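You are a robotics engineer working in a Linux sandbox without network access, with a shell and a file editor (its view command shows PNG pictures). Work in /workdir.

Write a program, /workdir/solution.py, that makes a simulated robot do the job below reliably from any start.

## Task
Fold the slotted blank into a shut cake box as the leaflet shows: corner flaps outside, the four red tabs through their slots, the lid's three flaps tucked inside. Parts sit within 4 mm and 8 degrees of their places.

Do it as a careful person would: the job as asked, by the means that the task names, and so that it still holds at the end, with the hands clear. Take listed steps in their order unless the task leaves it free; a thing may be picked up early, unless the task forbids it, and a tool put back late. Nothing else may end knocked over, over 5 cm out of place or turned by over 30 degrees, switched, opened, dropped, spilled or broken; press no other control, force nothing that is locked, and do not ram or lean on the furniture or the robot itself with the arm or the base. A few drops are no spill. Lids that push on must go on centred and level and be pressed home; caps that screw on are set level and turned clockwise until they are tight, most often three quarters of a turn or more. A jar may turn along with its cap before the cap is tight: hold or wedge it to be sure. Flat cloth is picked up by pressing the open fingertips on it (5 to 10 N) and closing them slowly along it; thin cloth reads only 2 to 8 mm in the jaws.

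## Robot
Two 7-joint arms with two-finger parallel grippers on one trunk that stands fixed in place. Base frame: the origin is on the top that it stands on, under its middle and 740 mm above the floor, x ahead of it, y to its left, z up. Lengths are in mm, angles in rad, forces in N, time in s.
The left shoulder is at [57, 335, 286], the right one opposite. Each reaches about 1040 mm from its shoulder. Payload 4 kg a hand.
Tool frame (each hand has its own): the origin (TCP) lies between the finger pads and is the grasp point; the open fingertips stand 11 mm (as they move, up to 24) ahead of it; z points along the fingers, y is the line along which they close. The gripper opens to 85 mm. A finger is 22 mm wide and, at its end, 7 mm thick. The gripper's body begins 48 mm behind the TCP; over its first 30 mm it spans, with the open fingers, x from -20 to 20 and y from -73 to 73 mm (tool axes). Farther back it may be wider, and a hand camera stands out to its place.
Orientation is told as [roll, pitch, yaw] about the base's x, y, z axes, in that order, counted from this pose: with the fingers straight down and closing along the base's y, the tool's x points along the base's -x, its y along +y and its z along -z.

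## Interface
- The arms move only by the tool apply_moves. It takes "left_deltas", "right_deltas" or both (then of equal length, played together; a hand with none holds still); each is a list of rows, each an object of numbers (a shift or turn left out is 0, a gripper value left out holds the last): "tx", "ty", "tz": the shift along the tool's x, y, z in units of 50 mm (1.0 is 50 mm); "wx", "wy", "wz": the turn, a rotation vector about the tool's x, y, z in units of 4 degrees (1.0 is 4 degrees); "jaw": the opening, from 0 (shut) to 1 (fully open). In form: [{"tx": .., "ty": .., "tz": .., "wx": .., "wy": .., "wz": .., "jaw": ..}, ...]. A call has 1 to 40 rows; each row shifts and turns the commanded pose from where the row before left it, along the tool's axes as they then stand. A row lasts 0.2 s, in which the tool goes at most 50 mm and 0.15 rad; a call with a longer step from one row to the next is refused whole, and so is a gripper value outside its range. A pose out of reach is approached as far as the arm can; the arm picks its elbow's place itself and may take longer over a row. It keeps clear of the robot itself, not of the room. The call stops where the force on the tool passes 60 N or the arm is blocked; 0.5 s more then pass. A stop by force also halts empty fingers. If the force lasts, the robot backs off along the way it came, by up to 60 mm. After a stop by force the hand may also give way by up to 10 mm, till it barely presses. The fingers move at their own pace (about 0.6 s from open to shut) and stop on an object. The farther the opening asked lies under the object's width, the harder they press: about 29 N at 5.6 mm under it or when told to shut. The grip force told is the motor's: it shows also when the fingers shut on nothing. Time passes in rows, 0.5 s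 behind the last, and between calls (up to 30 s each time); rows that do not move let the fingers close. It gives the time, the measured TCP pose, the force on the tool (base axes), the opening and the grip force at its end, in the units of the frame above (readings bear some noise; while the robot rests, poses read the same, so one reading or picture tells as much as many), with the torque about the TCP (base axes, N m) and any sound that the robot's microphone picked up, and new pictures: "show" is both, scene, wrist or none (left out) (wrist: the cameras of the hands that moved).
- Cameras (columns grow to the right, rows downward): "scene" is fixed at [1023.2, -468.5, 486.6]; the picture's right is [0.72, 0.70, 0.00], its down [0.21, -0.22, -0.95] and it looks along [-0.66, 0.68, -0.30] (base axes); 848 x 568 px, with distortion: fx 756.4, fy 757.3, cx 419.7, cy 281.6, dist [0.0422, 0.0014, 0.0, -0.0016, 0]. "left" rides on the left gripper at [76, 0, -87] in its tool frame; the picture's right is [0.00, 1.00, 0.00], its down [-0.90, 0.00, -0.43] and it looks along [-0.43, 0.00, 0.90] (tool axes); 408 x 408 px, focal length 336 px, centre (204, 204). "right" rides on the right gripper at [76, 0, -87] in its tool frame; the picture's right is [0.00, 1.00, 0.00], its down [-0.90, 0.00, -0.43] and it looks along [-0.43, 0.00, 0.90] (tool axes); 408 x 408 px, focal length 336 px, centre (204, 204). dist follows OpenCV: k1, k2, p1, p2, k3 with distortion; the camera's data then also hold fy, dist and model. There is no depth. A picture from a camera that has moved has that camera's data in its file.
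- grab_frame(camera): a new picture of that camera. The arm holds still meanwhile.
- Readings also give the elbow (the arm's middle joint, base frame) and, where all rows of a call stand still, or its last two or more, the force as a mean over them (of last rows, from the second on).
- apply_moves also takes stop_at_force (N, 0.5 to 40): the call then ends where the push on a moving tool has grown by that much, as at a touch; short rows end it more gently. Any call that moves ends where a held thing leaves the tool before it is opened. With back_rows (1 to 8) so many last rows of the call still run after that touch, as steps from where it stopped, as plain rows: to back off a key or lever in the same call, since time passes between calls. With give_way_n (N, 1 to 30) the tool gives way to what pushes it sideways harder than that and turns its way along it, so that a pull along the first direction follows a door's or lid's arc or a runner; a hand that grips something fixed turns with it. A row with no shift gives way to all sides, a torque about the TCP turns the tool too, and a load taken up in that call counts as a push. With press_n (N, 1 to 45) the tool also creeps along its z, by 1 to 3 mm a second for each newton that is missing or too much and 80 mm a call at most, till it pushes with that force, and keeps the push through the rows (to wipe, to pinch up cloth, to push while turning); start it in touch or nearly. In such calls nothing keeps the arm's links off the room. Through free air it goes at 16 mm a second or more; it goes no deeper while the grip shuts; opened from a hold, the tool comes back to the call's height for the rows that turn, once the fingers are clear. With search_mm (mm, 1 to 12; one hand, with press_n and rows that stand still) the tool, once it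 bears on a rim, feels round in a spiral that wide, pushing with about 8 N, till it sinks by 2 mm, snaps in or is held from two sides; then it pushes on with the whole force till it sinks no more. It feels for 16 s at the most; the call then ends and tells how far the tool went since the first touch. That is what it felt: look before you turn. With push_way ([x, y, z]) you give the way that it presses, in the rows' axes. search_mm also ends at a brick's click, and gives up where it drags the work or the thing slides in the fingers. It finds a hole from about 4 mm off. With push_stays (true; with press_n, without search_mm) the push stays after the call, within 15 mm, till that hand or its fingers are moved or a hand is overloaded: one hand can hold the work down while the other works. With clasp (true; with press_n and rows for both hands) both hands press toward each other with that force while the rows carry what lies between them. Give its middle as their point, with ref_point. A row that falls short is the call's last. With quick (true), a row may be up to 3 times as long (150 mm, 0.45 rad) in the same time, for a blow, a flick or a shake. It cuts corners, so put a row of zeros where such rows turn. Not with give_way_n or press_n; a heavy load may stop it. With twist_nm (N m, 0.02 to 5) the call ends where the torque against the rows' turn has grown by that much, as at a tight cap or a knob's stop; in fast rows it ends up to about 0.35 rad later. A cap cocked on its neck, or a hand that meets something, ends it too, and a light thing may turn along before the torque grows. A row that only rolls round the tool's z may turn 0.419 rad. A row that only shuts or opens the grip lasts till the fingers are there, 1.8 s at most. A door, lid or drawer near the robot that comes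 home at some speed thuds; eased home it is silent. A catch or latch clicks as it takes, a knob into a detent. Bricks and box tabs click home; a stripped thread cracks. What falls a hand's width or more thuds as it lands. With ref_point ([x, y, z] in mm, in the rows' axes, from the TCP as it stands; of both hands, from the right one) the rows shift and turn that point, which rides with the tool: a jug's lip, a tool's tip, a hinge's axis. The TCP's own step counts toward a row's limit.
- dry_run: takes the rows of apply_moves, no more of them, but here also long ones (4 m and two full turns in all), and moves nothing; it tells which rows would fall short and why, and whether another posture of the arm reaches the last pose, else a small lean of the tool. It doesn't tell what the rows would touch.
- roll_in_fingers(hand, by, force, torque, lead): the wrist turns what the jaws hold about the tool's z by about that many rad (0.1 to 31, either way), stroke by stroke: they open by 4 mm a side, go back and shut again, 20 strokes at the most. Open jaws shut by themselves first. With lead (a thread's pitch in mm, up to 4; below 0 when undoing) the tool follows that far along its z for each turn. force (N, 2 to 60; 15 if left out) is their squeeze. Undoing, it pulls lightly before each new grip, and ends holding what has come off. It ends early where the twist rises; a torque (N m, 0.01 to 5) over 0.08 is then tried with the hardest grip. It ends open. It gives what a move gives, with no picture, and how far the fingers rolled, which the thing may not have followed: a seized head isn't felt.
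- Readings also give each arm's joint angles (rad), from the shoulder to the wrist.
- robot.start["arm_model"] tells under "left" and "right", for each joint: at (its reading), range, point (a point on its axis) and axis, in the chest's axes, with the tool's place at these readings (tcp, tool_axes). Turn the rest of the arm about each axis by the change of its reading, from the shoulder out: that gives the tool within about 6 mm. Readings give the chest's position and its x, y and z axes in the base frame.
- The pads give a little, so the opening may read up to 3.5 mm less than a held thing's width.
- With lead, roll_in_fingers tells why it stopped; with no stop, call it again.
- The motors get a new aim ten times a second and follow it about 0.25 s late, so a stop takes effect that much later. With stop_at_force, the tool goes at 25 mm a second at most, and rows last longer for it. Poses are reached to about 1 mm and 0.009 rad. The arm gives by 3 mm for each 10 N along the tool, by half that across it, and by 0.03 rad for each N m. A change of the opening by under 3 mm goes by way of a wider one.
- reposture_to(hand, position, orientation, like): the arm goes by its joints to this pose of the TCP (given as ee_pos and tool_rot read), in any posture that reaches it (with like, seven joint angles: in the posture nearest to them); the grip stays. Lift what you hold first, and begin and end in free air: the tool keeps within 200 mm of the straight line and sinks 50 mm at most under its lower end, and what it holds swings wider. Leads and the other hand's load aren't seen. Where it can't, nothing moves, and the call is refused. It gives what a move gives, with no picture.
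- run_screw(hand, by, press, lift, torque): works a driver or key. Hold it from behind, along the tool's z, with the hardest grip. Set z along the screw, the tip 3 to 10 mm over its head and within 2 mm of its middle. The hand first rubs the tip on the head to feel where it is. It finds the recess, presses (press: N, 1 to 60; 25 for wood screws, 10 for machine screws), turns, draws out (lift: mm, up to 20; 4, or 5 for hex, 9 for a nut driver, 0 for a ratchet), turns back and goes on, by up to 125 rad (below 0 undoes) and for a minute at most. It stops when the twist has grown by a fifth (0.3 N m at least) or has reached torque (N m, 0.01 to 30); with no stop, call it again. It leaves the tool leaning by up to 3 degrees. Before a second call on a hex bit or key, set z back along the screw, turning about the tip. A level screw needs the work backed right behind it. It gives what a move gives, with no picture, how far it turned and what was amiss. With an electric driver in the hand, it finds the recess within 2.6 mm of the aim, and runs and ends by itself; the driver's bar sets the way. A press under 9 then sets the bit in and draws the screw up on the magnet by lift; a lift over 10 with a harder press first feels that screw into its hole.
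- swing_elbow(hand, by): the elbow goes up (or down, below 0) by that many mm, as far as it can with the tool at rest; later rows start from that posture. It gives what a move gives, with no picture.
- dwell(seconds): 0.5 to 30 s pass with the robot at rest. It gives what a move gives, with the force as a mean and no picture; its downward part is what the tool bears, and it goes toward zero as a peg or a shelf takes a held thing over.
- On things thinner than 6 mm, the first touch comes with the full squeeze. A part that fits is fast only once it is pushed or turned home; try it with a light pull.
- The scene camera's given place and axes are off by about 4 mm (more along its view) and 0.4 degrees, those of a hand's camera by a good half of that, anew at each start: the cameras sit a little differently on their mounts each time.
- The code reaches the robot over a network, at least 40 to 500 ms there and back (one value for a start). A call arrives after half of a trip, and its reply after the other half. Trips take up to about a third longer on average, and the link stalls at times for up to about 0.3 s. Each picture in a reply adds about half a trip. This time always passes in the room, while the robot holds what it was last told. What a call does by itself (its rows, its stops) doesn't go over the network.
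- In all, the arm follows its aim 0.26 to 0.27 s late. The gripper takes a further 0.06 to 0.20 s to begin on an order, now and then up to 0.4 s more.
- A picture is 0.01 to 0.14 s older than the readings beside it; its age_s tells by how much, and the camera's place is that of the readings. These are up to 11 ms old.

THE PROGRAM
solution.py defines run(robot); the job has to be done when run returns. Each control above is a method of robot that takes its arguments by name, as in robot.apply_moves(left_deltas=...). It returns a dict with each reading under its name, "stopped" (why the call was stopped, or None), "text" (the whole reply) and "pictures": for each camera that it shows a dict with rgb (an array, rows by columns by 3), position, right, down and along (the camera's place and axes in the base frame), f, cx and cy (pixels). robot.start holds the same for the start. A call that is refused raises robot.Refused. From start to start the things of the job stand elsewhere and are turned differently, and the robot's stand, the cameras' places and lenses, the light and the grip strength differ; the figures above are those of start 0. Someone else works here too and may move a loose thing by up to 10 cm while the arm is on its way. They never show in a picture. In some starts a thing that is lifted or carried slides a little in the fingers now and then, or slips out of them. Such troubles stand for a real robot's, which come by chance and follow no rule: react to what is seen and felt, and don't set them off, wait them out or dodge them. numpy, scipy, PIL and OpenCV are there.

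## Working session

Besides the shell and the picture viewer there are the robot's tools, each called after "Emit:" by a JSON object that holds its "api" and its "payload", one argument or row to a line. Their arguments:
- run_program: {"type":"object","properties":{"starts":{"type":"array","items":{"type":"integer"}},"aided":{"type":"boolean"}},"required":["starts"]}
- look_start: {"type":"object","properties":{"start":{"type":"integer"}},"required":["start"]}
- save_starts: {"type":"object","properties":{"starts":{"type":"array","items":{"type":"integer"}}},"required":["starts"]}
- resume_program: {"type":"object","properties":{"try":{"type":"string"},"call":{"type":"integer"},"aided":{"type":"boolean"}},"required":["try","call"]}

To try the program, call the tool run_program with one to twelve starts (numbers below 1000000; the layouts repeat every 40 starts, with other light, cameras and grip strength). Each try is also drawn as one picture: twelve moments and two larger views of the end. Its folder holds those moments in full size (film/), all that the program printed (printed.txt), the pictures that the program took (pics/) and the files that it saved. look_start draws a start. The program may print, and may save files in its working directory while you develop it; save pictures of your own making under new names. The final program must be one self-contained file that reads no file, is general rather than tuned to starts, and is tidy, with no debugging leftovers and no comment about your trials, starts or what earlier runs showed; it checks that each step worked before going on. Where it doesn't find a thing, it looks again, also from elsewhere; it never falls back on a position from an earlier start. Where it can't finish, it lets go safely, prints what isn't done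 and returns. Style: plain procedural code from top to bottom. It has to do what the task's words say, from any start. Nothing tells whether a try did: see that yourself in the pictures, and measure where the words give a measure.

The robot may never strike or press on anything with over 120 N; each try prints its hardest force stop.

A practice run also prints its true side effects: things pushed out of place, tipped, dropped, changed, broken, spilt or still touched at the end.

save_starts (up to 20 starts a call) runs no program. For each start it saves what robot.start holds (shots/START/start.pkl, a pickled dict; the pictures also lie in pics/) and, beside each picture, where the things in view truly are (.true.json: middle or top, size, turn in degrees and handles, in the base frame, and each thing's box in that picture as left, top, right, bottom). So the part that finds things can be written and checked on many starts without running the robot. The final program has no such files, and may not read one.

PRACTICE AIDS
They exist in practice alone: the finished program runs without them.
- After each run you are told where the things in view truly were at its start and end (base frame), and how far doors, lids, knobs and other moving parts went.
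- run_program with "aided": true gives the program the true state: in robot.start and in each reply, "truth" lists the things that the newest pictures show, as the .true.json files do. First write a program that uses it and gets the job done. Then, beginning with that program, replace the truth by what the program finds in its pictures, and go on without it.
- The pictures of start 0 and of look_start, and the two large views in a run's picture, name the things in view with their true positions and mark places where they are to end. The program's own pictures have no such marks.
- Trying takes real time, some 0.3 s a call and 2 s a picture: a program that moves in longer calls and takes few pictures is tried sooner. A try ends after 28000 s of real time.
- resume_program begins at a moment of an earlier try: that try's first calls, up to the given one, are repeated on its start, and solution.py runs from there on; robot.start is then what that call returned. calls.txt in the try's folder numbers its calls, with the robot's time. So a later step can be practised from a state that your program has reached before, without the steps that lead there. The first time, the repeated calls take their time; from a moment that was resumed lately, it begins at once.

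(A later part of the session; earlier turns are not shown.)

```bash
cd /workdir/src; cat d_move.py e_ways.py
```

```text
# ---------------------------------------------------------------- moving

FAST, STEADY, SLOW = 45.0, 12.0, 4.0
TIGHTEST = -0.09
ARM = {hand: {} for hand in HANDS}
BOX = {'place': None, 'shape': dict(FLAT)}


def take_readings(reply):
    for hand in HANDS:
        axes = Rotation.from_euler('xyz', reply[f'{hand}_tool_rot']).as_matrix() @ TOOL_DOWN
        ARM[hand].update(measured=pose(reply[f'{hand}_ee_pos'], axes), joints=np.array(reply[f'{hand}_joint angles']),
                         elbow=np.array(reply[f'{hand}_elbow']), force=np.array(reply[f'{hand}_wrist_force']),
                         gap=reply[f'{hand}_opening'])
    return reply


def standing_balls(hand):
    return arm_balls(hand, ARM[hand]['measured'], ARM[hand]['elbow'], ARM[hand]['opening'])


def play(robot, hand, path, **options):
    """Runs a path of (tool pose, opening, mm a row) steps and returns what the robot said."""
    arm, rows, said = ARM[hand], [], ''
    for goal, opening, pace in path:
        for tool in between(arm['tool'], goal, pace, min(0.14, pace / 90)):
            step = np.linalg.inv(arm['tool']) @ tool
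            values = np.r_[step[:3, 3] / 50, Rotation.from_matrix(step[:3, :3]).as_rotvec(degrees=True) / 4]
            rows.append(dict(zip(('tx', 'ty', 'tz', 'wx', 'wy', 'wz'), values.tolist())))
            if opening != arm['opening']:
                rows[-1]['jaw'] = opening / FULLY_OPEN
            arm.update(tool=tool, opening=opening)
    for first in range(0, len(rows), 40):
        reply = take_readings(robot.apply_moves(**{f'{hand}_deltas': rows[first:first + 40]}, **options))
        said += reply['text']
        if reply['stopped'] or 'out of reach' in reply['text']:
            arm.update(tool=arm['measured'], opening=arm['gap'])
            raise RuntimeError(f"the {hand} hand was stopped: {reply['stopped'] or 'out of reach'}")
    return said


def settle(robot, hand):
    """Lets a hand in the air come to rest, and takes over its pose if it isn't where it was sent."""
    arm = ARM[hand]
    play(robot, hand, [(arm['tool'], arm['opening'], SLOW)] * 2)
    distance, angle = apart(arm['tool'], arm['measured'])
    if distance > 2.2 or angle > 0.015:
        note('resync', (arm['measured'] - arm['tool'])[:3, 3].round(1), '%.3f' % angle)
        arm['tool'] = arm['measured']


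def trace(hand, joints, start, path, other=None, dots=None):
    """Follows a path as the arm would. Returns the least room on the way, and the last joint angles."""
    tools, elbows, rooms = [start], [forward(hand, joints)[1]], [joint_room(joints)]
    for goal, _, _ in path:
        for tool in between(tools[-1], goal, 22, 0.09):
            before, joints = joints, joint_step(hand, joint_step(hand, joints, tool), tool)
            rooms.append(joint_room(joints))
            if np.abs(joints - before).max() > 0.6 or rooms[-1] < min(-0.5, rooms[-2]):
                return -1, joints
            tools.append(tool)
            elbows.append(forward(hand, joints)[1])
    opening = max(step[1] for step in path)
    balls = arm_balls(hand, np.array(tools), np.array(elbows), opening)
    rooms = np.minimum(np.maximum(rooms, 0.2 * np.array(rooms)), air_room(hand, balls))
    if other is not None:
        rooms = np.minimum(rooms, (gap_between(balls, other) - 2) / 20)
    if dots is not None:
        rooms = np.minimum(rooms, (gap_to_dots(np.array(tools), opening, dots) - 6) / 15)
    # An arm that starts somewhere tight may leave, as long as it gets no tighter.
    tight = np.argmax(rooms > 0)
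    return (rooms[tight:] if rooms[:tight + 1].min() > rooms[0] - 0.1 else rooms).min(), joints


def lean_and_roll(tool):
    """Splits a tool's axes into a lean from the vertical (a rotation vector) and a roll in degrees."""
    axis = np.cross(Z, -tool[:3, 2])
    lean = unit(axis) * np.arctan2(np.linalg.norm(axis), -tool[2, 2])
    upright = Rotation.from_rotvec(-lean).as_matrix() @ tool[:3, :3] @ TOOL_DOWN
    return lean, np.degrees(np.arctan2(upright[1, 0], upright[0, 0]))


def routes(start, goal, opening):
    """Paths through the air between two poses, the shorter ones first."""
    (lean0, roll0), (lean1, roll1) = lean_and_roll(start), lean_and_roll(goal)
    short = wrap(roll1 - roll0)
    for rise, outward in ((0, 0), (70, 0), (70, 80), (160, 0), (0, 110), (160, 130), (240, 50), (100, -70)):
        for roll in (short, short - 360 * np.sign(short)):
            path = []
            for share in np.linspace(0, 1, 9)[1:]:
                bulge = np.sin(np.pi * share) ** 0.5 if share < 1 else 0
                position = start[:3, 3] + share * (goal[:3, 3] - start[:3, 3]) + bulge * (rise * Z + outward * X)
                lean = Rotation.from_rotvec(lean0 + share * (lean1 - lean0)).as_matrix()
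                path.append(pose(position, lean @ turn(Z, roll0 + share * roll) @ TOOL_DOWN))
            if not rise and not outward and apart(start, goal)[1] < 0.6 and roll == short:
                path = [goal]
            yield [(tool, opening, FAST) for tool in path]


def find_route(hand, start, joints, goal, opening, other, dots, least=0):
    """A clear path between two poses that ends in the usual posture, or None."""
    wanted, best = elbow_up(hand, goal)[0], (least, None)
    for path in routes(start, goal, opening):
        room, reached = trace(hand, joints, start, path, other, dots)
        if room > best[0] and abs(reached[4] + reached[6] - wanted[4] - wanted[6]) < 2 and abs(reached[4]) < 2.6:
            best = room, path
            if room > 0:
                break
    return best[1]


def route_from_here(hand, goal, opening):
    dots = None if BOX['place'] is None else moved(on_table(BOX['place']), card_dots(BOX['shape']))
    return find_route(hand, ARM[hand]['tool'], ARM[hand]['joints'], goal, opening, standing_balls(OTHER[hand]), dots, TIGHTEST)


def raise_elbow(robot, hand):
    highest = elbow_up(hand, ARM[hand]['tool'])[1]
    if np.linalg.norm(ARM[hand]['elbow'] - highest) > 35:
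        take_readings(robot.swing_elbow(hand=hand, by=float(highest[2] - ARM[hand]['elbow'][2] + 5)))


def reposture(robot, hand, tool):
    angles = Rotation.from_matrix(tool[:3, :3] @ TOOL_DOWN).as_euler('xyz')
    take_readings(robot.reposture_to(hand=hand, position=tool[:3, 3].tolist(), orientation=angles.tolist(),
                                     like=elbow_up(hand, tool)[0].tolist()))
    ARM[hand]['tool'] = tool if apart(tool, ARM[hand]['measured'])[0] < 5 else ARM[hand]['measured']
    note('reposture', hand, (ARM[hand]['joints'] - elbow_up(hand, tool)[0]).round(2))


def park(robot, hand):
    """Takes a hand up and out of the way, into the usual posture."""
    arm = ARM[hand]
    if apart(arm['tool'], PARK[hand])[0] > 8:
        path = route_from_here(hand, PARK[hand], arm['opening'])
        if path is None:
            raise_elbow(robot, hand)
            path = route_from_here(hand, PARK[hand], arm['opening'])
        lifted = pose(max(0, 260 - arm['tool'][2, 3]) * Z) @ arm['tool']
        play(robot, hand, path or [(lifted, arm['opening'], FAST)])
    off = np.abs(arm['joints'] - elbow_up(hand, PARK[hand])[0]).max()
    if off > 1.2 or apart(arm['tool'], PARK[hand])[0] > 8:
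        reposture(robot, hand, PARK[hand])
    elif off > 0.25:
        raise_elbow(robot, hand)


def travel(robot, hand, path):
    """Takes a hand through the air to the start of a path, in a posture that can follow the rest of it."""
    goal, opening, _ = path[0]
    route = route_from_here(hand, goal, opening)
    if route is None:
        raise RuntimeError(f'no clear way for the {hand} hand')
    play(robot, hand, route)
    other = standing_balls(OTHER[hand])
    best = trace(hand, elbow_up(hand, goal)[0], goal, path[1:], other)[0]
    if trace(hand, ARM[hand]['joints'], goal, path[1:], other)[0] < min(0.4, best - 0.05):
        raise_elbow(robot, hand)
    if trace(hand, ARM[hand]['joints'], goal, path[1:], other)[0] < TIGHTEST:
        raise RuntimeError(f'the {hand} arm has too little room')


# ---------------------------------------------------------------- ways to touch the card
#
# A way is one manner of doing a stroke, in the blank's frame: its path from a pose in the air,
# and its score. A job lists the ways for the hand that works and for the hand that holds.

def make_way(path, keys, shapes, touched, cost=0.0, leave=()):
    """Scores a path by how clear its key steps stay of the card, which then has these shapes."""
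    tools = np.array([path[index][0] for index in keys])
    others = [name for name in PANELS if name not in touched]
    gap = min(min(gap_to_dots(tool, path[index][1], shape_dots(shape, others)),
                  gap_to_dots(tool, path[index][1], shape_dots(shape, touched), False))
              for index, tool, shape in zip(keys, tools, shapes))
    opening = max(step[1] for step in path)
    over_table = (hand_balls(tools, opening)[:, 4:, 2] - HAND_BALLS[4:, 3]).min()
    return {'path': path, 'leave': list(leave), 'keys': np.array([path[0][0], *tools]), 'opening': opening,
            'room': min((gap - 2.5) / 4, (over_table - 2) / 6), 'cost': cost}


KNOWN_DOTS = {}


def shape_dots(shape, names):
    key = (tuple(shape.values()), tuple(names))
    if key not in KNOWN_DOTS:
        if len(KNOWN_DOTS) > 400:
            KNOWN_DOTS.clear()
        KNOWN_DOTS[key] = card_dots(shape, names)
    return KNOWN_DOTS[key]


def entry(tool, opening):
    """The steps that bring the fingers to a pose along their own line, from the air."""
    return [(drawn_back(tool, 100), opening, FAST), (drawn_back(tool, 22), opening, FAST), (tool, opening, 7.0)]


def leaning(out, along, back, aside, flip):
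    """Tool axes with a finger's narrow side toward a crease, the wrist leaning back from it and aside."""
    back, aside = np.radians([back, aside])
    up = (Z * np.cos(back) + out * np.sin(back)) * np.cos(aside) + along * np.sin(aside)
    return axes_from(-up, flip * (out * np.cos(back) - Z * np.sin(back)))


def pushing(axes, lead, frame, at, length, depth, squeeze):
    """The shut hand against a panel's outer face, its tip this far past the panel's free edge."""
    along, out, inner, start = frame[:3].T
    up, corners = -axes[:, 2], finger_corners(axes)
    edge = start + at * along + length * out - inner
    if up @ inner > 0:
        tip = edge - depth * up - (11 - squeeze) * lead
    else:
        aside = up @ along
        tip = edge - depth * (aside * along + np.sqrt(1 - aside ** 2) * out) - 11 * lead
        tip -= inner * (((tip + corners - edge) @ inner).max() - squeeze)
    return tool_at(tip + up * max(0, 0.5 - (tip + corners)[:, 2].min()) / up[2], axes)


def fold_arc(shape, panel, axes, lead, at, length, goal, depths, squeeze):
    """Tool poses that carry a panel from where it is to a goal angle, with the angle at each."""
    first = shape[panel]
    angles = np.linspace(first, goal, int(abs(goal - first) / 6) + 2)
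    return angles, [pushing(axes, lead, panel_frames({**shape, panel: angle})[panel], at, length,
                            np.interp(angle, [45, 85], depths), np.interp(angle, [25, 50, goal - 15, goal], squeeze))
                    for angle in angles]


def lifting(angles, arc, lead, pace):
    """The steps that bring the fingers against a panel's edge, let them bite, and follow an arc."""
    path = entry(pose(-9 * unit(lead * [1, 1, 0])) @ arc[0], 0) + [(arc[0], 0, 2.0)] * 3
    return path + [(tool, 0, pace * np.interp(angle, [25, 50], [0.4, 1])) for angle, tool in zip(angles[1:], arc[1:])]


def fold_ways(shape, panel, spots, length, goal, rest, depths, backs, asides=(-32, -16, 0, 16, 32),
              squeeze=(2, 0, 0, 0), touched=(), linger=12):
    """Ways to fold a panel that lies on the table over to a goal angle and let it spring back to rest."""
    along, out = panel_frames({**shape, panel: 0})[panel][:3, :2].T
    ways = []
    for at, back, aside, flip in itertools.product(spots, backs, asides, (1, -1)):
        axes = leaning(out, along, back, aside, flip)
        lead = -flip * axes[:, 0]
        angles, arc = fold_arc(shape, panel, axes, lead, at, length, goal, depths, squeeze)
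        path = lifting(angles, arc, lead, np.clip(length / 8, 2, 8)) + [(arc[-1], 0, SLOW)] * linger
        home = [tool for angle, tool in zip(angles, arc) if angle > rest - 14][::-2][1:] or [arc[-1]]
        away = pose(-5 * lead) @ home[-1]
        path += [(tool, 0, STEADY) for tool in home] + [(away, 0, STEADY)] * 2 + [(drawn_back(away, 100), 0, FAST)]
        keys = np.linspace(0, len(arc) - 1, 5).astype(int)
        ways.append(make_way(path, keys + 5, [{**shape, panel: angles[key]} for key in keys], [panel, *touched],
                             0.004 * (abs(back - backs[0]) + abs(aside) / 2)))
        note_way(ways, at, back, aside, flip)
    return ways


def tab_ways(shape, corner):
    """Ways to wipe a tab over on to its corner flap with a level sweep of the fingertips."""
    tab, flap, end = f'{corner} tab', f'{corner} corner flap', corner.split()[0]
    root = moved(panel_frames(shape)[tab], [[19.8, 0, 0]])[0]
    out, ways = np.sign(root[0]) * X, []
    for back, aside, flip in itertools.product((0, -10), (-32, -16, 0, 16, 32), (1, -1)):
        axes = leaning(out, Y, back, aside, flip)
        corners = finger_corners(axes)
        lowest = corners[np.argmin(corners[:, 2] + 0.01 * corners @ out)]
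        shift = np.array([(corners @ out).min() * out[0], lowest[1] * min(1, abs(aside) / 30), lowest[2]])
        sweep = [(17, root[2] - 0.5), (-1, root[2] - 0.5), (-6, root[2] * 0.4 + 3.5), (-12, 4.0), (-1, 24)]
        tools = [tool_at(root * [1, 1, 0] + reach * out + height * Z - shift, axes) for reach, height in sweep]
        path = entry(tools[0], 0) + [(tool, 0, 3.0) for tool in tools[1:4]]
        path += [(tools[4], 0, 7.0), (drawn_back(tools[4], 90), 0, FAST)]
        ways.append(make_way(path, [2, 5], [shape] * 2, [tab, flap, f'{end} wall'], 0.004 * (abs(back) + abs(aside) / 2)))
        note_way(ways, back, aside, flip)
    return ways


def wrap_ways(shape, side):
    """Ways to stand the front wall up and roll its corner flap round with the jaws astride the corner."""
    sign, flap, opening = SIDES[side], f'front {side} corner flap', 30
    touched = ['front wall', flap, f'front {side} tab', f'{side} wall']
    upright, ways = {**shape, 'front wall': 90}, []
    for back, aside, flip in itertools.product((0, 10, 20), (0, 12, 24, 34), (1, -1)):
        axes = leaning(-Y, sign * X, back, aside, flip)
        angles, arc = fold_arc(shape, 'front wall', axes, -flip * axes[:, 0], 51 * sign, 66, 90, (7, 16), (2, 0, 0, 0))
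        path = lifting(angles, arc, Y, 8.0)
        raised = len(path) - 1
        for roll in (0, 0, 10, 20, 30, 38, 44, 49, 53, 53):
            rolled = turn(Z, roll * sign) @ axes
            corners = finger_corners(rolled, opening).reshape(2, 4, 3)
            on_wall, on_flap = corners if rolled[0, 1] * sign < 0 else corners[::-1]
            anchor = np.array([51 * sign, -62, 50]) - on_wall[np.argmax(on_wall @ [0.001 * sign, 1, 0.0005])]
            anchor[0] += sign * max(0, 70.5 - ((anchor + on_flap)[:, 0] * sign).min()) * (roll > 30)
            path.append((tool_at(anchor, rolled, opening), opening, 4.0))
        wrapped = len(path) - 1
        away = pose([14 * sign, -14, 0]) @ path[-1][0]
        path += [(away, opening, STEADY), (drawn_back(away, 90), opening, FAST)]
        ways.append(make_way(path, [5, (5 + raised) // 2, raised + 1, wrapped],
                             [shape, {**shape, 'front wall': angles[(len(angles) - 1) // 2]}, upright, {**upright, flap: 90}],
                             touched, 0.004 * (abs(back) + abs(aside - 18) / 2)))
        note_way(ways, back, aside, flip)
    return ways


def face_arc(axes, frames, spots):
    """Tool poses that keep the tip's leading corner on these spots of a turning panel's outer face."""
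    corners = finger_corners(axes)
    reach = corners @ frames[0][:3, 2]
    leading = corners[reach > reach.max() - 0.1].mean(0)
    return [tool_at(moved(frame, [[*spot, -1]])[0] - leading - frame[:3, 2] * ((corners - leading) @ frame[:3, 2]).max(), axes)
            for frame, spot in zip(frames, spots)]


def tipping_ways(shape):
    """Ways to tip the tray over on to its back wall with a fingertip, which then stays to hold it down."""
    shapes = [{**shape, 'tipped': angle, 'back wall': angle} for angle in np.linspace(0, 90, 19)]
    frames, keys, ways = [panel_frames(step)['front wall'] for step in shapes], [0, 6, 12, 18], []
    for at, back, aside, flip in itertools.product((-35, 35), (20, 10, 32), (-32, -16, 0, 16, 32), (1, -1)):
        arc = face_arc(leaning(-Y, X, back, aside, flip), frames, [(at, 50)] * len(frames))
        path = entry(pose(-8 * Y) @ arc[0], 0) + [(pose(1.0 * Y) @ arc[0], 0, 2.5)] * 3
        path += [(tool, 0, 7.0) for tool in arc[1:]] + [(pose(-3 * Z) @ arc[-1], 0, 2.0)]
        ways.append(make_way(path, np.add(keys, 5), [shapes[key] for key in keys], ['front wall'],
                             0.004 * (abs(back - 20) + abs(aside) / 2),
                             [(pose(12 * Z) @ arc[-1], 0, SLOW), (drawn_back(arc[-1], 100), 0, FAST)]))
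        note_way(ways, at, back, aside, flip)
    return [{**way, 'press': 12} for way in ways]


def lid_ways(shape):
    """Ways to stroke the standing lid shut; the tip slides toward its crease and so keeps the box down."""
    shapes = [{**shape, 'lid': angle} for angle in np.linspace(shape['lid'], 91, 16)]
    frames, keys, ways = [panel_frames(step)['lid'] for step in shapes], [0, 5, 10, 15], []
    for at, back, aside, flip in itertools.product((0, -25, 25), (25, 15, 35), (-32, -16, 0, 16, 32), (1, -1)):
        arc = face_arc(leaning(Y, X, back, aside, flip), frames,
                       [(at, np.interp(step['lid'], [0, 50], [112, 98])) for step in shapes])
        path = entry(pose(12 * Y) @ arc[0], 0) + [(tool, 0, 6.0) for tool in arc + arc[-1:] * 3]
        path += [(pose(8 * Z) @ arc[-1], 0, SLOW), (drawn_back(arc[-1], 100), 0, FAST)]
        ways.append(make_way(path, np.add(keys, 3), [shapes[key] for key in keys], ['lid', 'tuck flap'],
                             0.004 * (abs(back - 25) + abs(aside) / 2 + abs(at))))
        note_way(ways, at, back, aside, flip)
    return ways


PRESS_AXES = [turn(Z, toward) @ turn(Y, lean) @ turn(Z, roll) @ TOOL_DOWN
              for lean in (0, 18, 36) for toward in range(0, 360, 45) for roll in range(0, 360, 90) if lean or toward < 90]
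DRAG_AXES = [turn(Z, toward) @ turn(Y, lean) @ turn(Z, roll) @ TOOL_DOWN
             for lean in (0, 24) for toward in range(0, 360, 90) for roll in (0, 180) if lean or not roll]


def press_ways(shapes, panel, spots, cost=0.0, force=22, choices=PRESS_AXES):
    """Ways to hold the blank down by pressing the shut fingertips on these spots of a level panel."""
    others = np.vstack([shape_dots(shape, [name for name in PANELS if name != panel]) for shape in shapes])
    others = np.unique(others[others[:, 2] > spots[0][2] + 2].round(), axis=0)
    ways = []
    for axes in choices:
        corners = finger_corners(axes)
        lowest = corners[corners[:, 2] < corners[:, 2].min() + 0.1].mean(0)
        tools = np.array([tool_at(spot - lowest - 4 * Z, axes) for spot in spots])
        for tool, gap in zip(tools, gap_to_dots(tools, 0, np.vstack([others, -999 * Z]))):
            path = entry(pose(6 * Z) @ tool, 0) + [(tool, 0, 3.0)]
            ways.append({'path': path, 'leave': [(pose(14 * Z) @ tool, 0, 7.0), path[0]], 'keys': np.array([path[0][0], tool]),
                         'opening': 0, 'room': (gap - 4) / 6, 'cost': cost + 0.2 * np.arccos(-axes[2, 2]), 'press': force})
            note_way(ways, panel, (tool[:3, 3] + 24 * axes[:, 2]).round(), axes[:, 2].round(1))
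    return ways


def pinch_ways(shape, panel, spots, height, leans, motion=None):
    """Ways to pinch a standing panel and to go on through some (place, shape) steps with it."""
    ways, opening, motion = [], 26, motion or [((0, 0, 0), shape)]
    frames = [panel_frames({**step, panel: 90})[panel] for _, step in motion]
    touched = [panel] + [f'{end} {panel[:-5]} corner flap' for end in ('front', 'back') if panel.endswith('wall')]
    keys = sorted({0, len(motion) // 2, len(motion) - 1})
    for at, lean, flip in itertools.product(spots, leans, (1, -1)):
        axes = turn(Z, lean) @ axes_from(-Y, flip * X) * [1, np.linalg.det(frames[0]), 1]
        grip = tool_at(np.array([at, height - min(24, 40 * np.cos(np.radians(lean))), 0]), axes)
        steps = [(frames[key] @ grip, opening, SLOW) for key in [0] + keys]
        way = make_way(steps, range(1, len(steps)), [motion[key][1] for key in keys], touched,
                       0.17 * max(np.arccos(-tool[2, 2]) for tool, _, _ in steps))
        tools = [on_table(place) @ frame @ grip for (place, _), frame in zip(motion, frames)]
        way['path'] = entry(tools[0], opening) + [(tools[0], 0, SLOW)] * 2 + [(tool, 0, 9.0) for tool in tools[1:]]
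        way['leave'] = [(tools[-1], opening, SLOW)] * 2 + entry(tools[-1], opening)[1::-1]
        way['keys'] = np.array([way['path'][0][0]] + [way['leave'][-1][0]] * (len(keys) > 1) + [tools[key] for key in keys])
        ways.append(way)
        note_way(ways, panel, at, lean, flip)
    return ways
```

```bash
cd /workdir/src; cat f_jobs.py g_plan.py i_run.py
```

```text
# ---------------------------------------------------------------- the jobs

BASE_SPOTS = [(x, y, 2) for x in (-32, 0, 32) for y in (-38, 0, 38)]
BACK_SPOTS = [(x, 100, 2) for x in (-40, 0, 40)]
LID_SPOTS = [(x, y, 2) for x in (-38, 0, 38) for y in (190, 226)]
ROOF_SPOTS = [(x, 88, 124) for x in (-45, 0, 45)]
BASE_RESTS = [(x, y, 0) for x in (-50, 50) for y in (-45, 45)]
BACK_RESTS = [(x, y, 0) for x in (-60, 60) for y in (45, 120)]
LID_RESTS = BACK_RESTS + [(x, 240, 0) for x in (-60, 60)]


def make_job(shape, changes, work, hold, rests, shift=(0, 0, 0)):
    """A job with its usable ways, the card's shape after it, and the gaps between its two hands."""
    after = {**shape, **changes}
    work, hold = ([way for way in ways if way['room'] > 0] for ways in (work, hold))
    job = {'work': work, 'hold': hold, 'after': after, 'shift': shift, 'rests': np.array(rests, float),
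           'dots': np.vstack([card_dots(shape), moved(on_table(shift), card_dots(after))])[::3]}
    if work and hold:
        holding = np.array([hand_balls(way['keys'][-1], way['path'][-1][1]) for way in hold], 'f4')
        job['pairs'] = np.array([(np.min([gap_between(holding, hand_balls(tool, way['opening']).astype('f4'))
                                          for tool in way['keys']], 0) - 4) / 20 for way in work])
    return job


def swept(shape, panel, goal):
    return [{**shape, panel: angle} for angle in np.linspace(shape[panel], goal, 5)]


def side_wall_job(shape, side):
    wall = f'{side} wall'
    work = fold_ways(shape, wall, (-38, 0, 38), 66.3, 173, 94, (9, 11), (0, 10, 20, -10))
    shapes = swept(shape, wall, 173)
    hold = press_ways(shapes, 'base', BASE_SPOTS) + press_ways(shapes, 'back wall', BACK_SPOTS, 0.15)
    return make_job(shape, {wall: 94}, work, hold, BASE_RESTS + [(0, 100, 0)])


def tab_job(shape, corner):
    rests = BASE_RESTS + [(85 * SIDES[corner.split()[1]], -80 if 'front' in corner else 80, 0)]
    return make_job(shape, {f'{corner} tab': 83}, tab_ways(shape, corner), press_ways([shape], 'base', BASE_SPOTS), rests)


def loosen_flap_job(shape, side):
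    flap = f'back {side} corner flap'
    work = fold_ways(shape, flap, (36,), 30, 100, 52, (6, 8), (0, -8, 6), touched=[f'back {side} tab', 'back wall'], linger=4)
    return make_job(shape, {flap: 52}, work, press_ways([shape], 'base', BASE_SPOTS), BASE_RESTS + BACK_RESTS)


def front_corner_job(shape, side):
    changes = {'front wall': 90, f'front {side} corner flap': 88}
    hold = press_ways(swept(shape, 'front wall', 90), 'base', BASE_SPOTS)
    return make_job(shape, changes, wrap_ways(shape, side), hold, BASE_RESTS)


def back_corner_job(shape, side):
    """The tray is tipped on to its back wall, so that the table holds that wall square."""
    flap, tipped = f'back {side} corner flap', {**shape, 'tipped': 90, 'back wall': 90}
    work = fold_ways(tipped, flap, (36,), 30, 90, 100, (10, 12), (32, 24, 42), squeeze=(0, 0, 0, 1.5), linger=3,
                     touched=[f'back {side} tab', f'{side} wall', 'back wall'])
    if shape['tipped']:
        return make_job(shape, {flap: 88}, work, press_ways([shape], 'front wall', ROOF_SPOTS, 0, 12), BACK_RESTS)
    rests = LID_RESTS + [(0, -10, 0)]
    first = make_job(shape, {}, tipping_ways(shape), press_ways([tipped], 'lid', LID_SPOTS), rests)
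    return {**make_job(shape, {**tipped, flap: 88}, work, first['work'], rests), 'first': first}


def lid_flap_job(shape, flap):
    if flap == 'tuck flap':
        work = fold_ways(shape, flap, (-35, 0, 35), 19, 166, 92, (5, 5), (0, -8))
    else:
        work = fold_ways(shape, flap, (62,), 60, 166, 92, (9, 14), (0, 10, 20, -10))
    shapes = swept(shape, flap, 166)
    hold = press_ways(shapes, 'lid', LID_SPOTS) + press_ways(shapes, 'front wall', ROOF_SPOTS, 0.2, 12)
    return make_job(shape, {flap: 93}, work, hold, LID_RESTS)


def set_down_job(shape, swing):
    """The tray goes back on to its base, and may swing about the middle of its back crease meanwhile."""
    motion = [((*(61 * Y - turn(Z, share * swing) @ (61 * Y))[:2], share * swing), {**shape, 'tipped': 90 * (1 - share)})
              for share in np.linspace(0, 1, 13)]
    hold = [way for side in SIDES for way in pinch_ways(shape, f'{side} wall', (-15, 0, 15, 25), 66.3, (15, 25, 35, 45), motion)]
    rests = np.vstack([moved(on_table(motion[-1][0]), BASE_RESTS), BACK_RESTS])
    return make_job(shape, {'tipped': 0}, [], hold, rests, motion[-1][0])


def lid_job(shape, _):
    return make_job(shape, {'lid': 90}, lid_ways(shape), [], BASE_RESTS)


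STEPS = ([(side_wall_job, list(SIDES)),
          (tab_job, [f'{end} {side}' for end in ('front', 'back') for side in SIDES]),
          (loosen_flap_job, list(SIDES)), (front_corner_job, list(SIDES)), (back_corner_job, list(SIDES)),
          (lid_flap_job, ['left dust flap', 'right dust flap', 'tuck flap']), (set_down_job, [0, -35, 35]),
          (lid_job, ['lid'])])


# ---------------------------------------------------------------- planning

def way_rooms(hand, ways, grounds):
    """The room that each way leaves this arm with the blank at each pose, and where its wrist is then."""
    tools = grounds[:, None, None] @ np.array([way['keys'] for way in ways])
    joints, elbows = elbow_up(hand, tools)
    rooms = joint_room(joints).min(-1)
    rooms[np.ptp(joints[..., 4] + joints[..., 6], axis=-1) > 3.5] = -1
    usable = rooms > 0
    balls = arm_balls(hand, tools[usable], elbows[usable], max(way['opening'] for way in ways))
    rooms[usable] = np.minimum(rooms[usable], air_room(hand, balls).min(-1))
    return np.minimum(rooms, [way['room'] for way in ways]), tools[:, :, -1, :3, 3] - WRIST_TO_TCP * tools[:, :, -1, :3, 2]


def worth(rooms):
    return np.where(rooms > 0, np.sqrt(np.clip(rooms, 0, 1)) + 0.5, -1)


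def score_tables(job, grounds):
    """For each pose of the blank, scores by working hand, working way and holding way."""
    work, hold = job['work'], job['hold']
    costs = np.array([way['cost'] for way in work] or [0])[:, None] + ([way['cost'] for way in hold] or [0])
    works = {hand: way_rooms(hand, work, grounds) for hand in HANDS if work}
    holds = {hand: way_rooms(hand, hold, grounds) for hand in HANDS if hold}
    firsts = 'first' in job and score_tables(job['first'], grounds)
    for index, card in enumerate(card_room(job['dots'], job['rests'], grounds)):
        tables = []
        for worker in HANDS:
            rooms = np.full(costs.shape, card)
            if work:
                rooms = np.minimum(rooms, works[worker][0][index][:, None])
            if hold:
                rooms = np.minimum(rooms, holds[OTHER[worker]][0][index])
            if work and hold:
                spread = works[worker][1][index][:, None] - holds[OTHER[worker]][1][index]
                uncrossed = (-SIDES[worker] * spread[..., 1] + 0.4 * np.abs(spread[..., 0]) - 60) / 80
                rooms = np.minimum.reduce([rooms, job['pairs'], uncrossed])
            tables.append(worth(rooms) - costs)
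        yield np.minimum(tables, next(firsts).max(2)[::-1, None] if firsts else np.inf)


def place_scores(job, places):
    """The best score that a job can have with the blank at each of these places."""
    grounds = on_table(places)
    scores = np.full(len(places), -1.0)
    usable = np.flatnonzero(card_room(job['dots'], job['rests'], grounds) > 0) if job['work'] or job['hold'] else []
    for first in range(0, len(usable), 40):
        chunk = usable[first:first + 40]
        scores[chunk] = [table.max() for table in score_tables(job, grounds[chunk])]
    return scores


def placed(path, ground):
    return [(ground @ tool, opening, pace) for tool, opening, pace in path]


def try_way(hand, way, ground, dots, other=None):
    """Follows a way from the parking place and back. Returns the arm's balls at its end, or None."""
    path, leave = placed(way['path'], ground), placed(way['leave'], ground)
    room, joints = trace(hand, elbow_up(hand, path[0][0])[0], path[0][0], path[1:], other)
    balls = arm_balls(hand, path[-1][0], forward(hand, joints)[1], path[-1][1])
    if room > 0 and leave:
        room, joints = trace(hand, joints, path[-1][0], leave)
    clear = (room > 0 and find_route(hand, PARK[hand], elbow_up(hand, PARK[hand])[0], *path[0][:2], other, dots)
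             and find_route(hand, (path + leave)[-1][0], joints, PARK[hand], way['opening'], other, None))
    return balls if clear else None


def plan_job(job, place, only=None):
    """The best choice of hands and ways that survives being followed, or None."""
    if not job['work'] and not job['hold']:
        return None
    ground, dots = on_table(place), moved(on_table(place), job['dots'])
    scores = next(score_tables(job, ground[None]))
    if only:
        scores, scores[only] = np.full(scores.shape, -1.0), scores[only]
    for _ in range(25):
        hand, work, hold = np.unravel_index(np.argmax(scores), scores.shape)
        if scores[hand, work, hold] <= 0:
            break
        worker = HANDS[hand]
        working, holding = (ways[index] if ways else None for ways, index in ((job['work'], work), (job['hold'], hold)))
        held = holding and try_way(OTHER[worker], holding, ground, dots)
        first = 'first' in job and held is not None and plan_job(job['first'], place, (1 - hand, hold))
        if holding and held is None or first is None:
            scores[hand, :, hold] = -1
        elif working and try_way(worker, working, ground, dots, held) is None:
            scores[hand, work] -= 0.05 if try_way(worker, working, ground, dots) is not None else 2
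            scores[hand, :, hold] -= 0.05
            scores[hand, work, hold] = -1
        else:
            return {'worker': worker, 'work': working, 'hold': holding, 'steady': first and first['hold'],
                    'score': scores[hand, work, hold]}
    return None


# ---------------------------------------------------------------- choosing a better place for the blank

PLACE_STEP = np.array([25.0, 25.0, 15.0])
NEW_GRIP = 40.0


def carry_ways(shape):
    """Ways to pinch the blank, which can turn it too, and ways to drag it under a fingertip."""
    pinches, drags = [], []
    for side in SIDES:
        if shape[f'{side} wall'] > 78:
            pinches += pinch_ways(shape, f'{side} wall', (-20, 15), 66.3, (25, 42) if shape['tipped'] else (-36, -18, 0, 18, 36))
        if shape[f'{side} dust flap'] > 78 and shape['tipped']:
            pinches += pinch_ways(shape, f'{side} dust flap', (62,), 60, (-30, -10, 10))
    if shape['back wall'] == shape['tipped']:
        drags += press_ways([shape], 'lid', [(0, 160, 2), (0, 225, 2)], 0.3, 22, DRAG_AXES)
    if not shape['tipped']:
        drags += press_ways([shape], 'base', [(0, -35, 2), (0, 35, 2)], 0.2, 22, DRAG_AXES)
    return [{**way, 'turns': ways is pinches} for ways in (pinches, drags) for way in ways if way['room'] > 0]


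def carry_costs(tolls, turns, start):
    """The least cost of bringing the blank from the start to each place, by grip, and with the hands off."""
    held, loose = np.full(tolls.shape, np.inf, 'f4'), np.full(tolls.shape[1:], np.inf, 'f4')
    loose[start] = 0
    while True:
        near = ndimage.minimum_filter(held, (1, 3, 3, 1), mode='nearest')
        near[turns] = ndimage.minimum_filter(near[turns], (1, 1, 1, 3), mode='nearest')
        better = np.minimum(near, loose + NEW_GRIP) + tolls
        if not (better < held).any():
            return held, loose
        held, loose = better, np.minimum(loose, better.min(0))


def carry_legs(held, loose, turns, start, goal):
    """The cheapest grips, each with its cells, that lead from the start to the goal."""
    legs, cell = [], goal
    while cell != start:
        grip, cells = int(np.argmin(held[(slice(None), *cell)])), [cell]
        while True:
            steps = itertools.product((0, -1, 1), (0, -1, 1), (0, -1, 1) if turns[grip] else (0,))
            around = [tuple(np.clip(np.add(cell, step), 0, np.array(loose.shape) - 1)) for step in steps]
            before = min(around, key=lambda near: held[grip][near])
            if loose[cell] + NEW_GRIP <= held[grip][before]:
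                break
            cell = before
            cells.insert(0, cell)
        legs.insert(0, (grip, cells))
    return legs


def place_values(stages, places):
    """How much of the coming work can be done, and how easily, with the blank at each place."""
    values, going, weight = np.zeros(len(places)), np.ones(len(places), bool), 1.0
    for jobs in stages:
        scores = np.array([place_scores(job, places[going]) for job in jobs])
        values[going] += weight * (np.clip(scores, 0, 1.2) ** 2).sum(0) + 6 * (weight == 1) * scores.max(0).clip(0, 1.1) ** 2
        going[going], weight = (scores > 0.6).all(0), 0.8
        if not going.any():
            break
    return values


def carrying(way, places):
    """A way to take hold, extended to move the blank through some places, in the frame of the first."""
    shifts = np.linalg.inv(on_table(places[0])) @ on_table(places)
    tool, opening, _ = way['path'][-1]
    path = [(shift @ tool, opening, STEADY if way['turns'] else SLOW) for shift in shifts[1:]]
    return {**way, 'leave': path + [path[-1]] * 2 + placed(way['leave'], shifts[-1])}


def plan_carry(shape, place, stages, shunned):
    """Grips that take the blank to a good place for the coming work: a list of (hand, way, places)."""
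    low, high = np.minimum(-1, (np.array([60, -280]) - place[:2]) // 25), np.maximum(1, (np.array([430, 280]) - place[:2]) // 25)
    places = place + PLACE_STEP * np.moveaxis(np.mgrid[low[0]:high[0] + 1, low[1]:high[1] + 1, -12:13], 0, -1)
    start, dots = (int(-low[0]), int(-low[1]), 12), card_dots(shape)[::3]
    rests = np.array(BACK_RESTS if shape['tipped'] else BASE_RESTS + [(0, 100, 0)], float)
    card = card_room(dots, rests, on_table(places))
    card[(card <= 0) & (card > card[start] - 0.1)] = 0.01
    ways = carry_ways(shape)
    grips = list(itertools.product(HANDS, ways))
    turns = np.array([way['turns'] for _, way in grips])
    rooms = np.full((len(grips), *card.shape), -1.0, 'f4')
    cells = np.argwhere(card > 0) if turns.any() else np.argwhere((card > 0) & (places[..., 2] == place[2]))
    for chunk in np.array_split(cells, len(cells) // 300 + 1):
        chunk = tuple(chunk.T)
        rooms[(slice(None), *chunk)] = np.hstack([way_rooms(hand, ways, on_table(places[chunk]))[0] for hand in HANDS]).T
    rooms = np.minimum(rooms, card)
    costs = np.array([way['cost'] + (0.3 if way['turns'] else 1.0) for _, way in grips])[:, None, None, None]
    tolls = np.where(rooms > 0, costs + 0.4 / rooms.clip(0.03, 1), np.inf).astype('f4')
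    held, loose = carry_costs(tolls, turns, start)
    tried = np.any([np.abs((on_table(places) - on_table(spot)) @ [100, 0, 0, 1]).max(-1) < 12 for spot in shunned], 0)
    values, cells = np.zeros(card.shape), np.random.default_rng(0).permutation(np.argwhere(np.isfinite(loose) & ~tried))
    for first in range(0, len(cells), 500):
        chunk = tuple(cells[first:first + 500].T)
        values[chunk] = place_values(stages, places[chunk])
        if values.max() > 7.5:
            break
    for _ in range(12):
        gains = np.where(values > 0, values - loose / NEW_GRIP, -np.inf)
        goal = np.unravel_index(np.argmax(gains), gains.shape)
        if not np.isfinite(gains[goal]):
            break
        if not any(plan_job(job, places[goal]) for job in stages[0]):
            values[goal] = 0
            continue
        legs = []
        for grip, cells in carry_legs(held, loose, turns, start, goal):
            (hand, way), track = grips[grip], places[tuple(np.transpose(cells))]
            track[1:-1] = (track[:-2] + track[1:-1] + track[2:]) / 3
            if try_way(hand, carrying(way, track), on_table(track[0]), moved(on_table(track[0]), dots)) is None:
                tolls[grip] = np.inf
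                held, loose = carry_costs(tolls, turns, start)
                break
            legs.append((hand, way, track))
        else:
            return legs
    raise RuntimeError('no place for the next fold can be reached')


# ---------------------------------------------------------------- doing the work

DONE = set()


def press_down(robot, hand, force):
    """Goes deeper until the fingertips bear down with about this force."""
    arm = ARM[hand]
    for _ in range(5):
        if arm['force'][2] > 0.8 * force:
            return
        deeper = pose(-min(4, (force - arm['force'][2]) / 2.5) * Z)
        arm['ground'] = deeper @ arm['ground']
        play(robot, hand, [(deeper @ arm['tool'], 0, 2.0)])
    raise RuntimeError(f'the {hand} hand found nothing to press on')


def begin(robot, hand, way):
    """Takes a hand from its parking place along a way, and returns what the robot said."""
    travel(robot, hand, placed(way['path'] + way['leave'], on_table(BOX['place'])))
    settle(robot, hand)
    look_closely(robot, hand)
    ARM[hand]['ground'] = on_table(BOX['place'])
    said = play(robot, hand, placed(way['path'][1:], ARM[hand]['ground']))
    if 'press' in way:
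        press_down(robot, hand, way['press'])
    note('way', hand, *way.get('name', ''), 'F', (ARM[hand]['force'] @ ARM[hand]['ground'][:3, :3]).round(), [line for line in said.split('\n') if 'heard' in line] or '')
    return said


def finish(robot, hand, way):
    play(robot, hand, placed(way['leave'], ARM[hand]['ground']))
    park(robot, hand)


def carry_out(robot, job, plan):
    worker, holder = plan['worker'], OTHER[plan['worker']]
    if plan['steady']:
        begin(robot, worker, plan['steady'])
    if plan['hold']:
        begin(robot, holder, plan['hold'])
        BOX['shape'].update({name: job['after'][name] for name in ('tipped', 'back wall')})
        BOX['place'] = place_of(on_table(BOX['place']) @ on_table(job['shift']))
    if plan['steady']:
        finish(robot, worker, plan['steady'])
    if plan['work']:
        said = begin(robot, worker, plan['work'])
        BOX['shape'] = dict(job['after'])
        finish(robot, worker, plan['work'])
    if plan['hold']:
        finish(robot, holder, plan['hold'])
    look(robot)


def relocate(robot, stages, shunned):
    for hand, way, track in plan_carry(BOX['shape'], BOX['place'], stages, shunned):
        note('carry', hand, 'pinch' if way['turns'] else 'drag', track[0].round(), '->', track[-1].round())
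        error = BOX['place'] - track[0]
        error[2] = wrap(error[2])
        track = track + error * np.linspace([1, 1, 1], [0, 0, not way['turns']], len(track))
        way = carrying(way, track)
        begin(robot, hand, way)
        BOX['place'] = track[-1]
        finish(robot, hand, way)
        look(robot)


def coming_stages(index, jobs):
    """These jobs, and the jobs of the next two steps as they will be by then."""
    stages, shape = [jobs], dict(BOX['shape'])
    for make, parts in STEPS[index + 1:index + 3]:
        shape = {**shape, **{name: angle for job in stages[-1] for name, angle in job['after'].items() if angle != shape[name]}}
        stages.append([make(shape, part) for part in parts])
    return stages


def do_step(robot, index):
    make, parts = STEPS[index]
    shunned = []
    for _ in range(4 * len(parts) + 4):
        checkpoint(robot)
        todo = [part for part in parts if (index, part) not in DONE]
        if not todo:
            return
        jobs = [make(BOX['shape'], part) for part in todo]
        plans = [plan_job(job, BOX['place']) for job in jobs]
        scores = [plan['score'] if plan else 0 for plan in plans]
        best = int(np.argmax(scores))
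        if scores[best] <= (0 if shunned else 0.6):
            shunned.append(BOX['place'])
            relocate(robot, coming_stages(index, jobs), shunned)
            continue
        note(make.__name__, todo[best], plans[best]['worker'], '%.2f' % scores[best])
        carry_out(robot, jobs[best], plans[best])
        shunned = []
        DONE.update((index, part) for part in (todo if make is set_down_job else [todo[best]]))
    raise RuntimeError(f'{make.__name__} did not work')


def run(robot):
    take_readings(robot.start)
    for hand in HANDS:
        ARM[hand].update(tool=ARM[hand]['measured'], opening=FULLY_OPEN)
    try:
        survey(robot)
        for index in range(len(STEPS)):
            do_step(robot, index)
    except (RuntimeError, robot.Refused) as trouble:
        print('Not done:', trouble)
```

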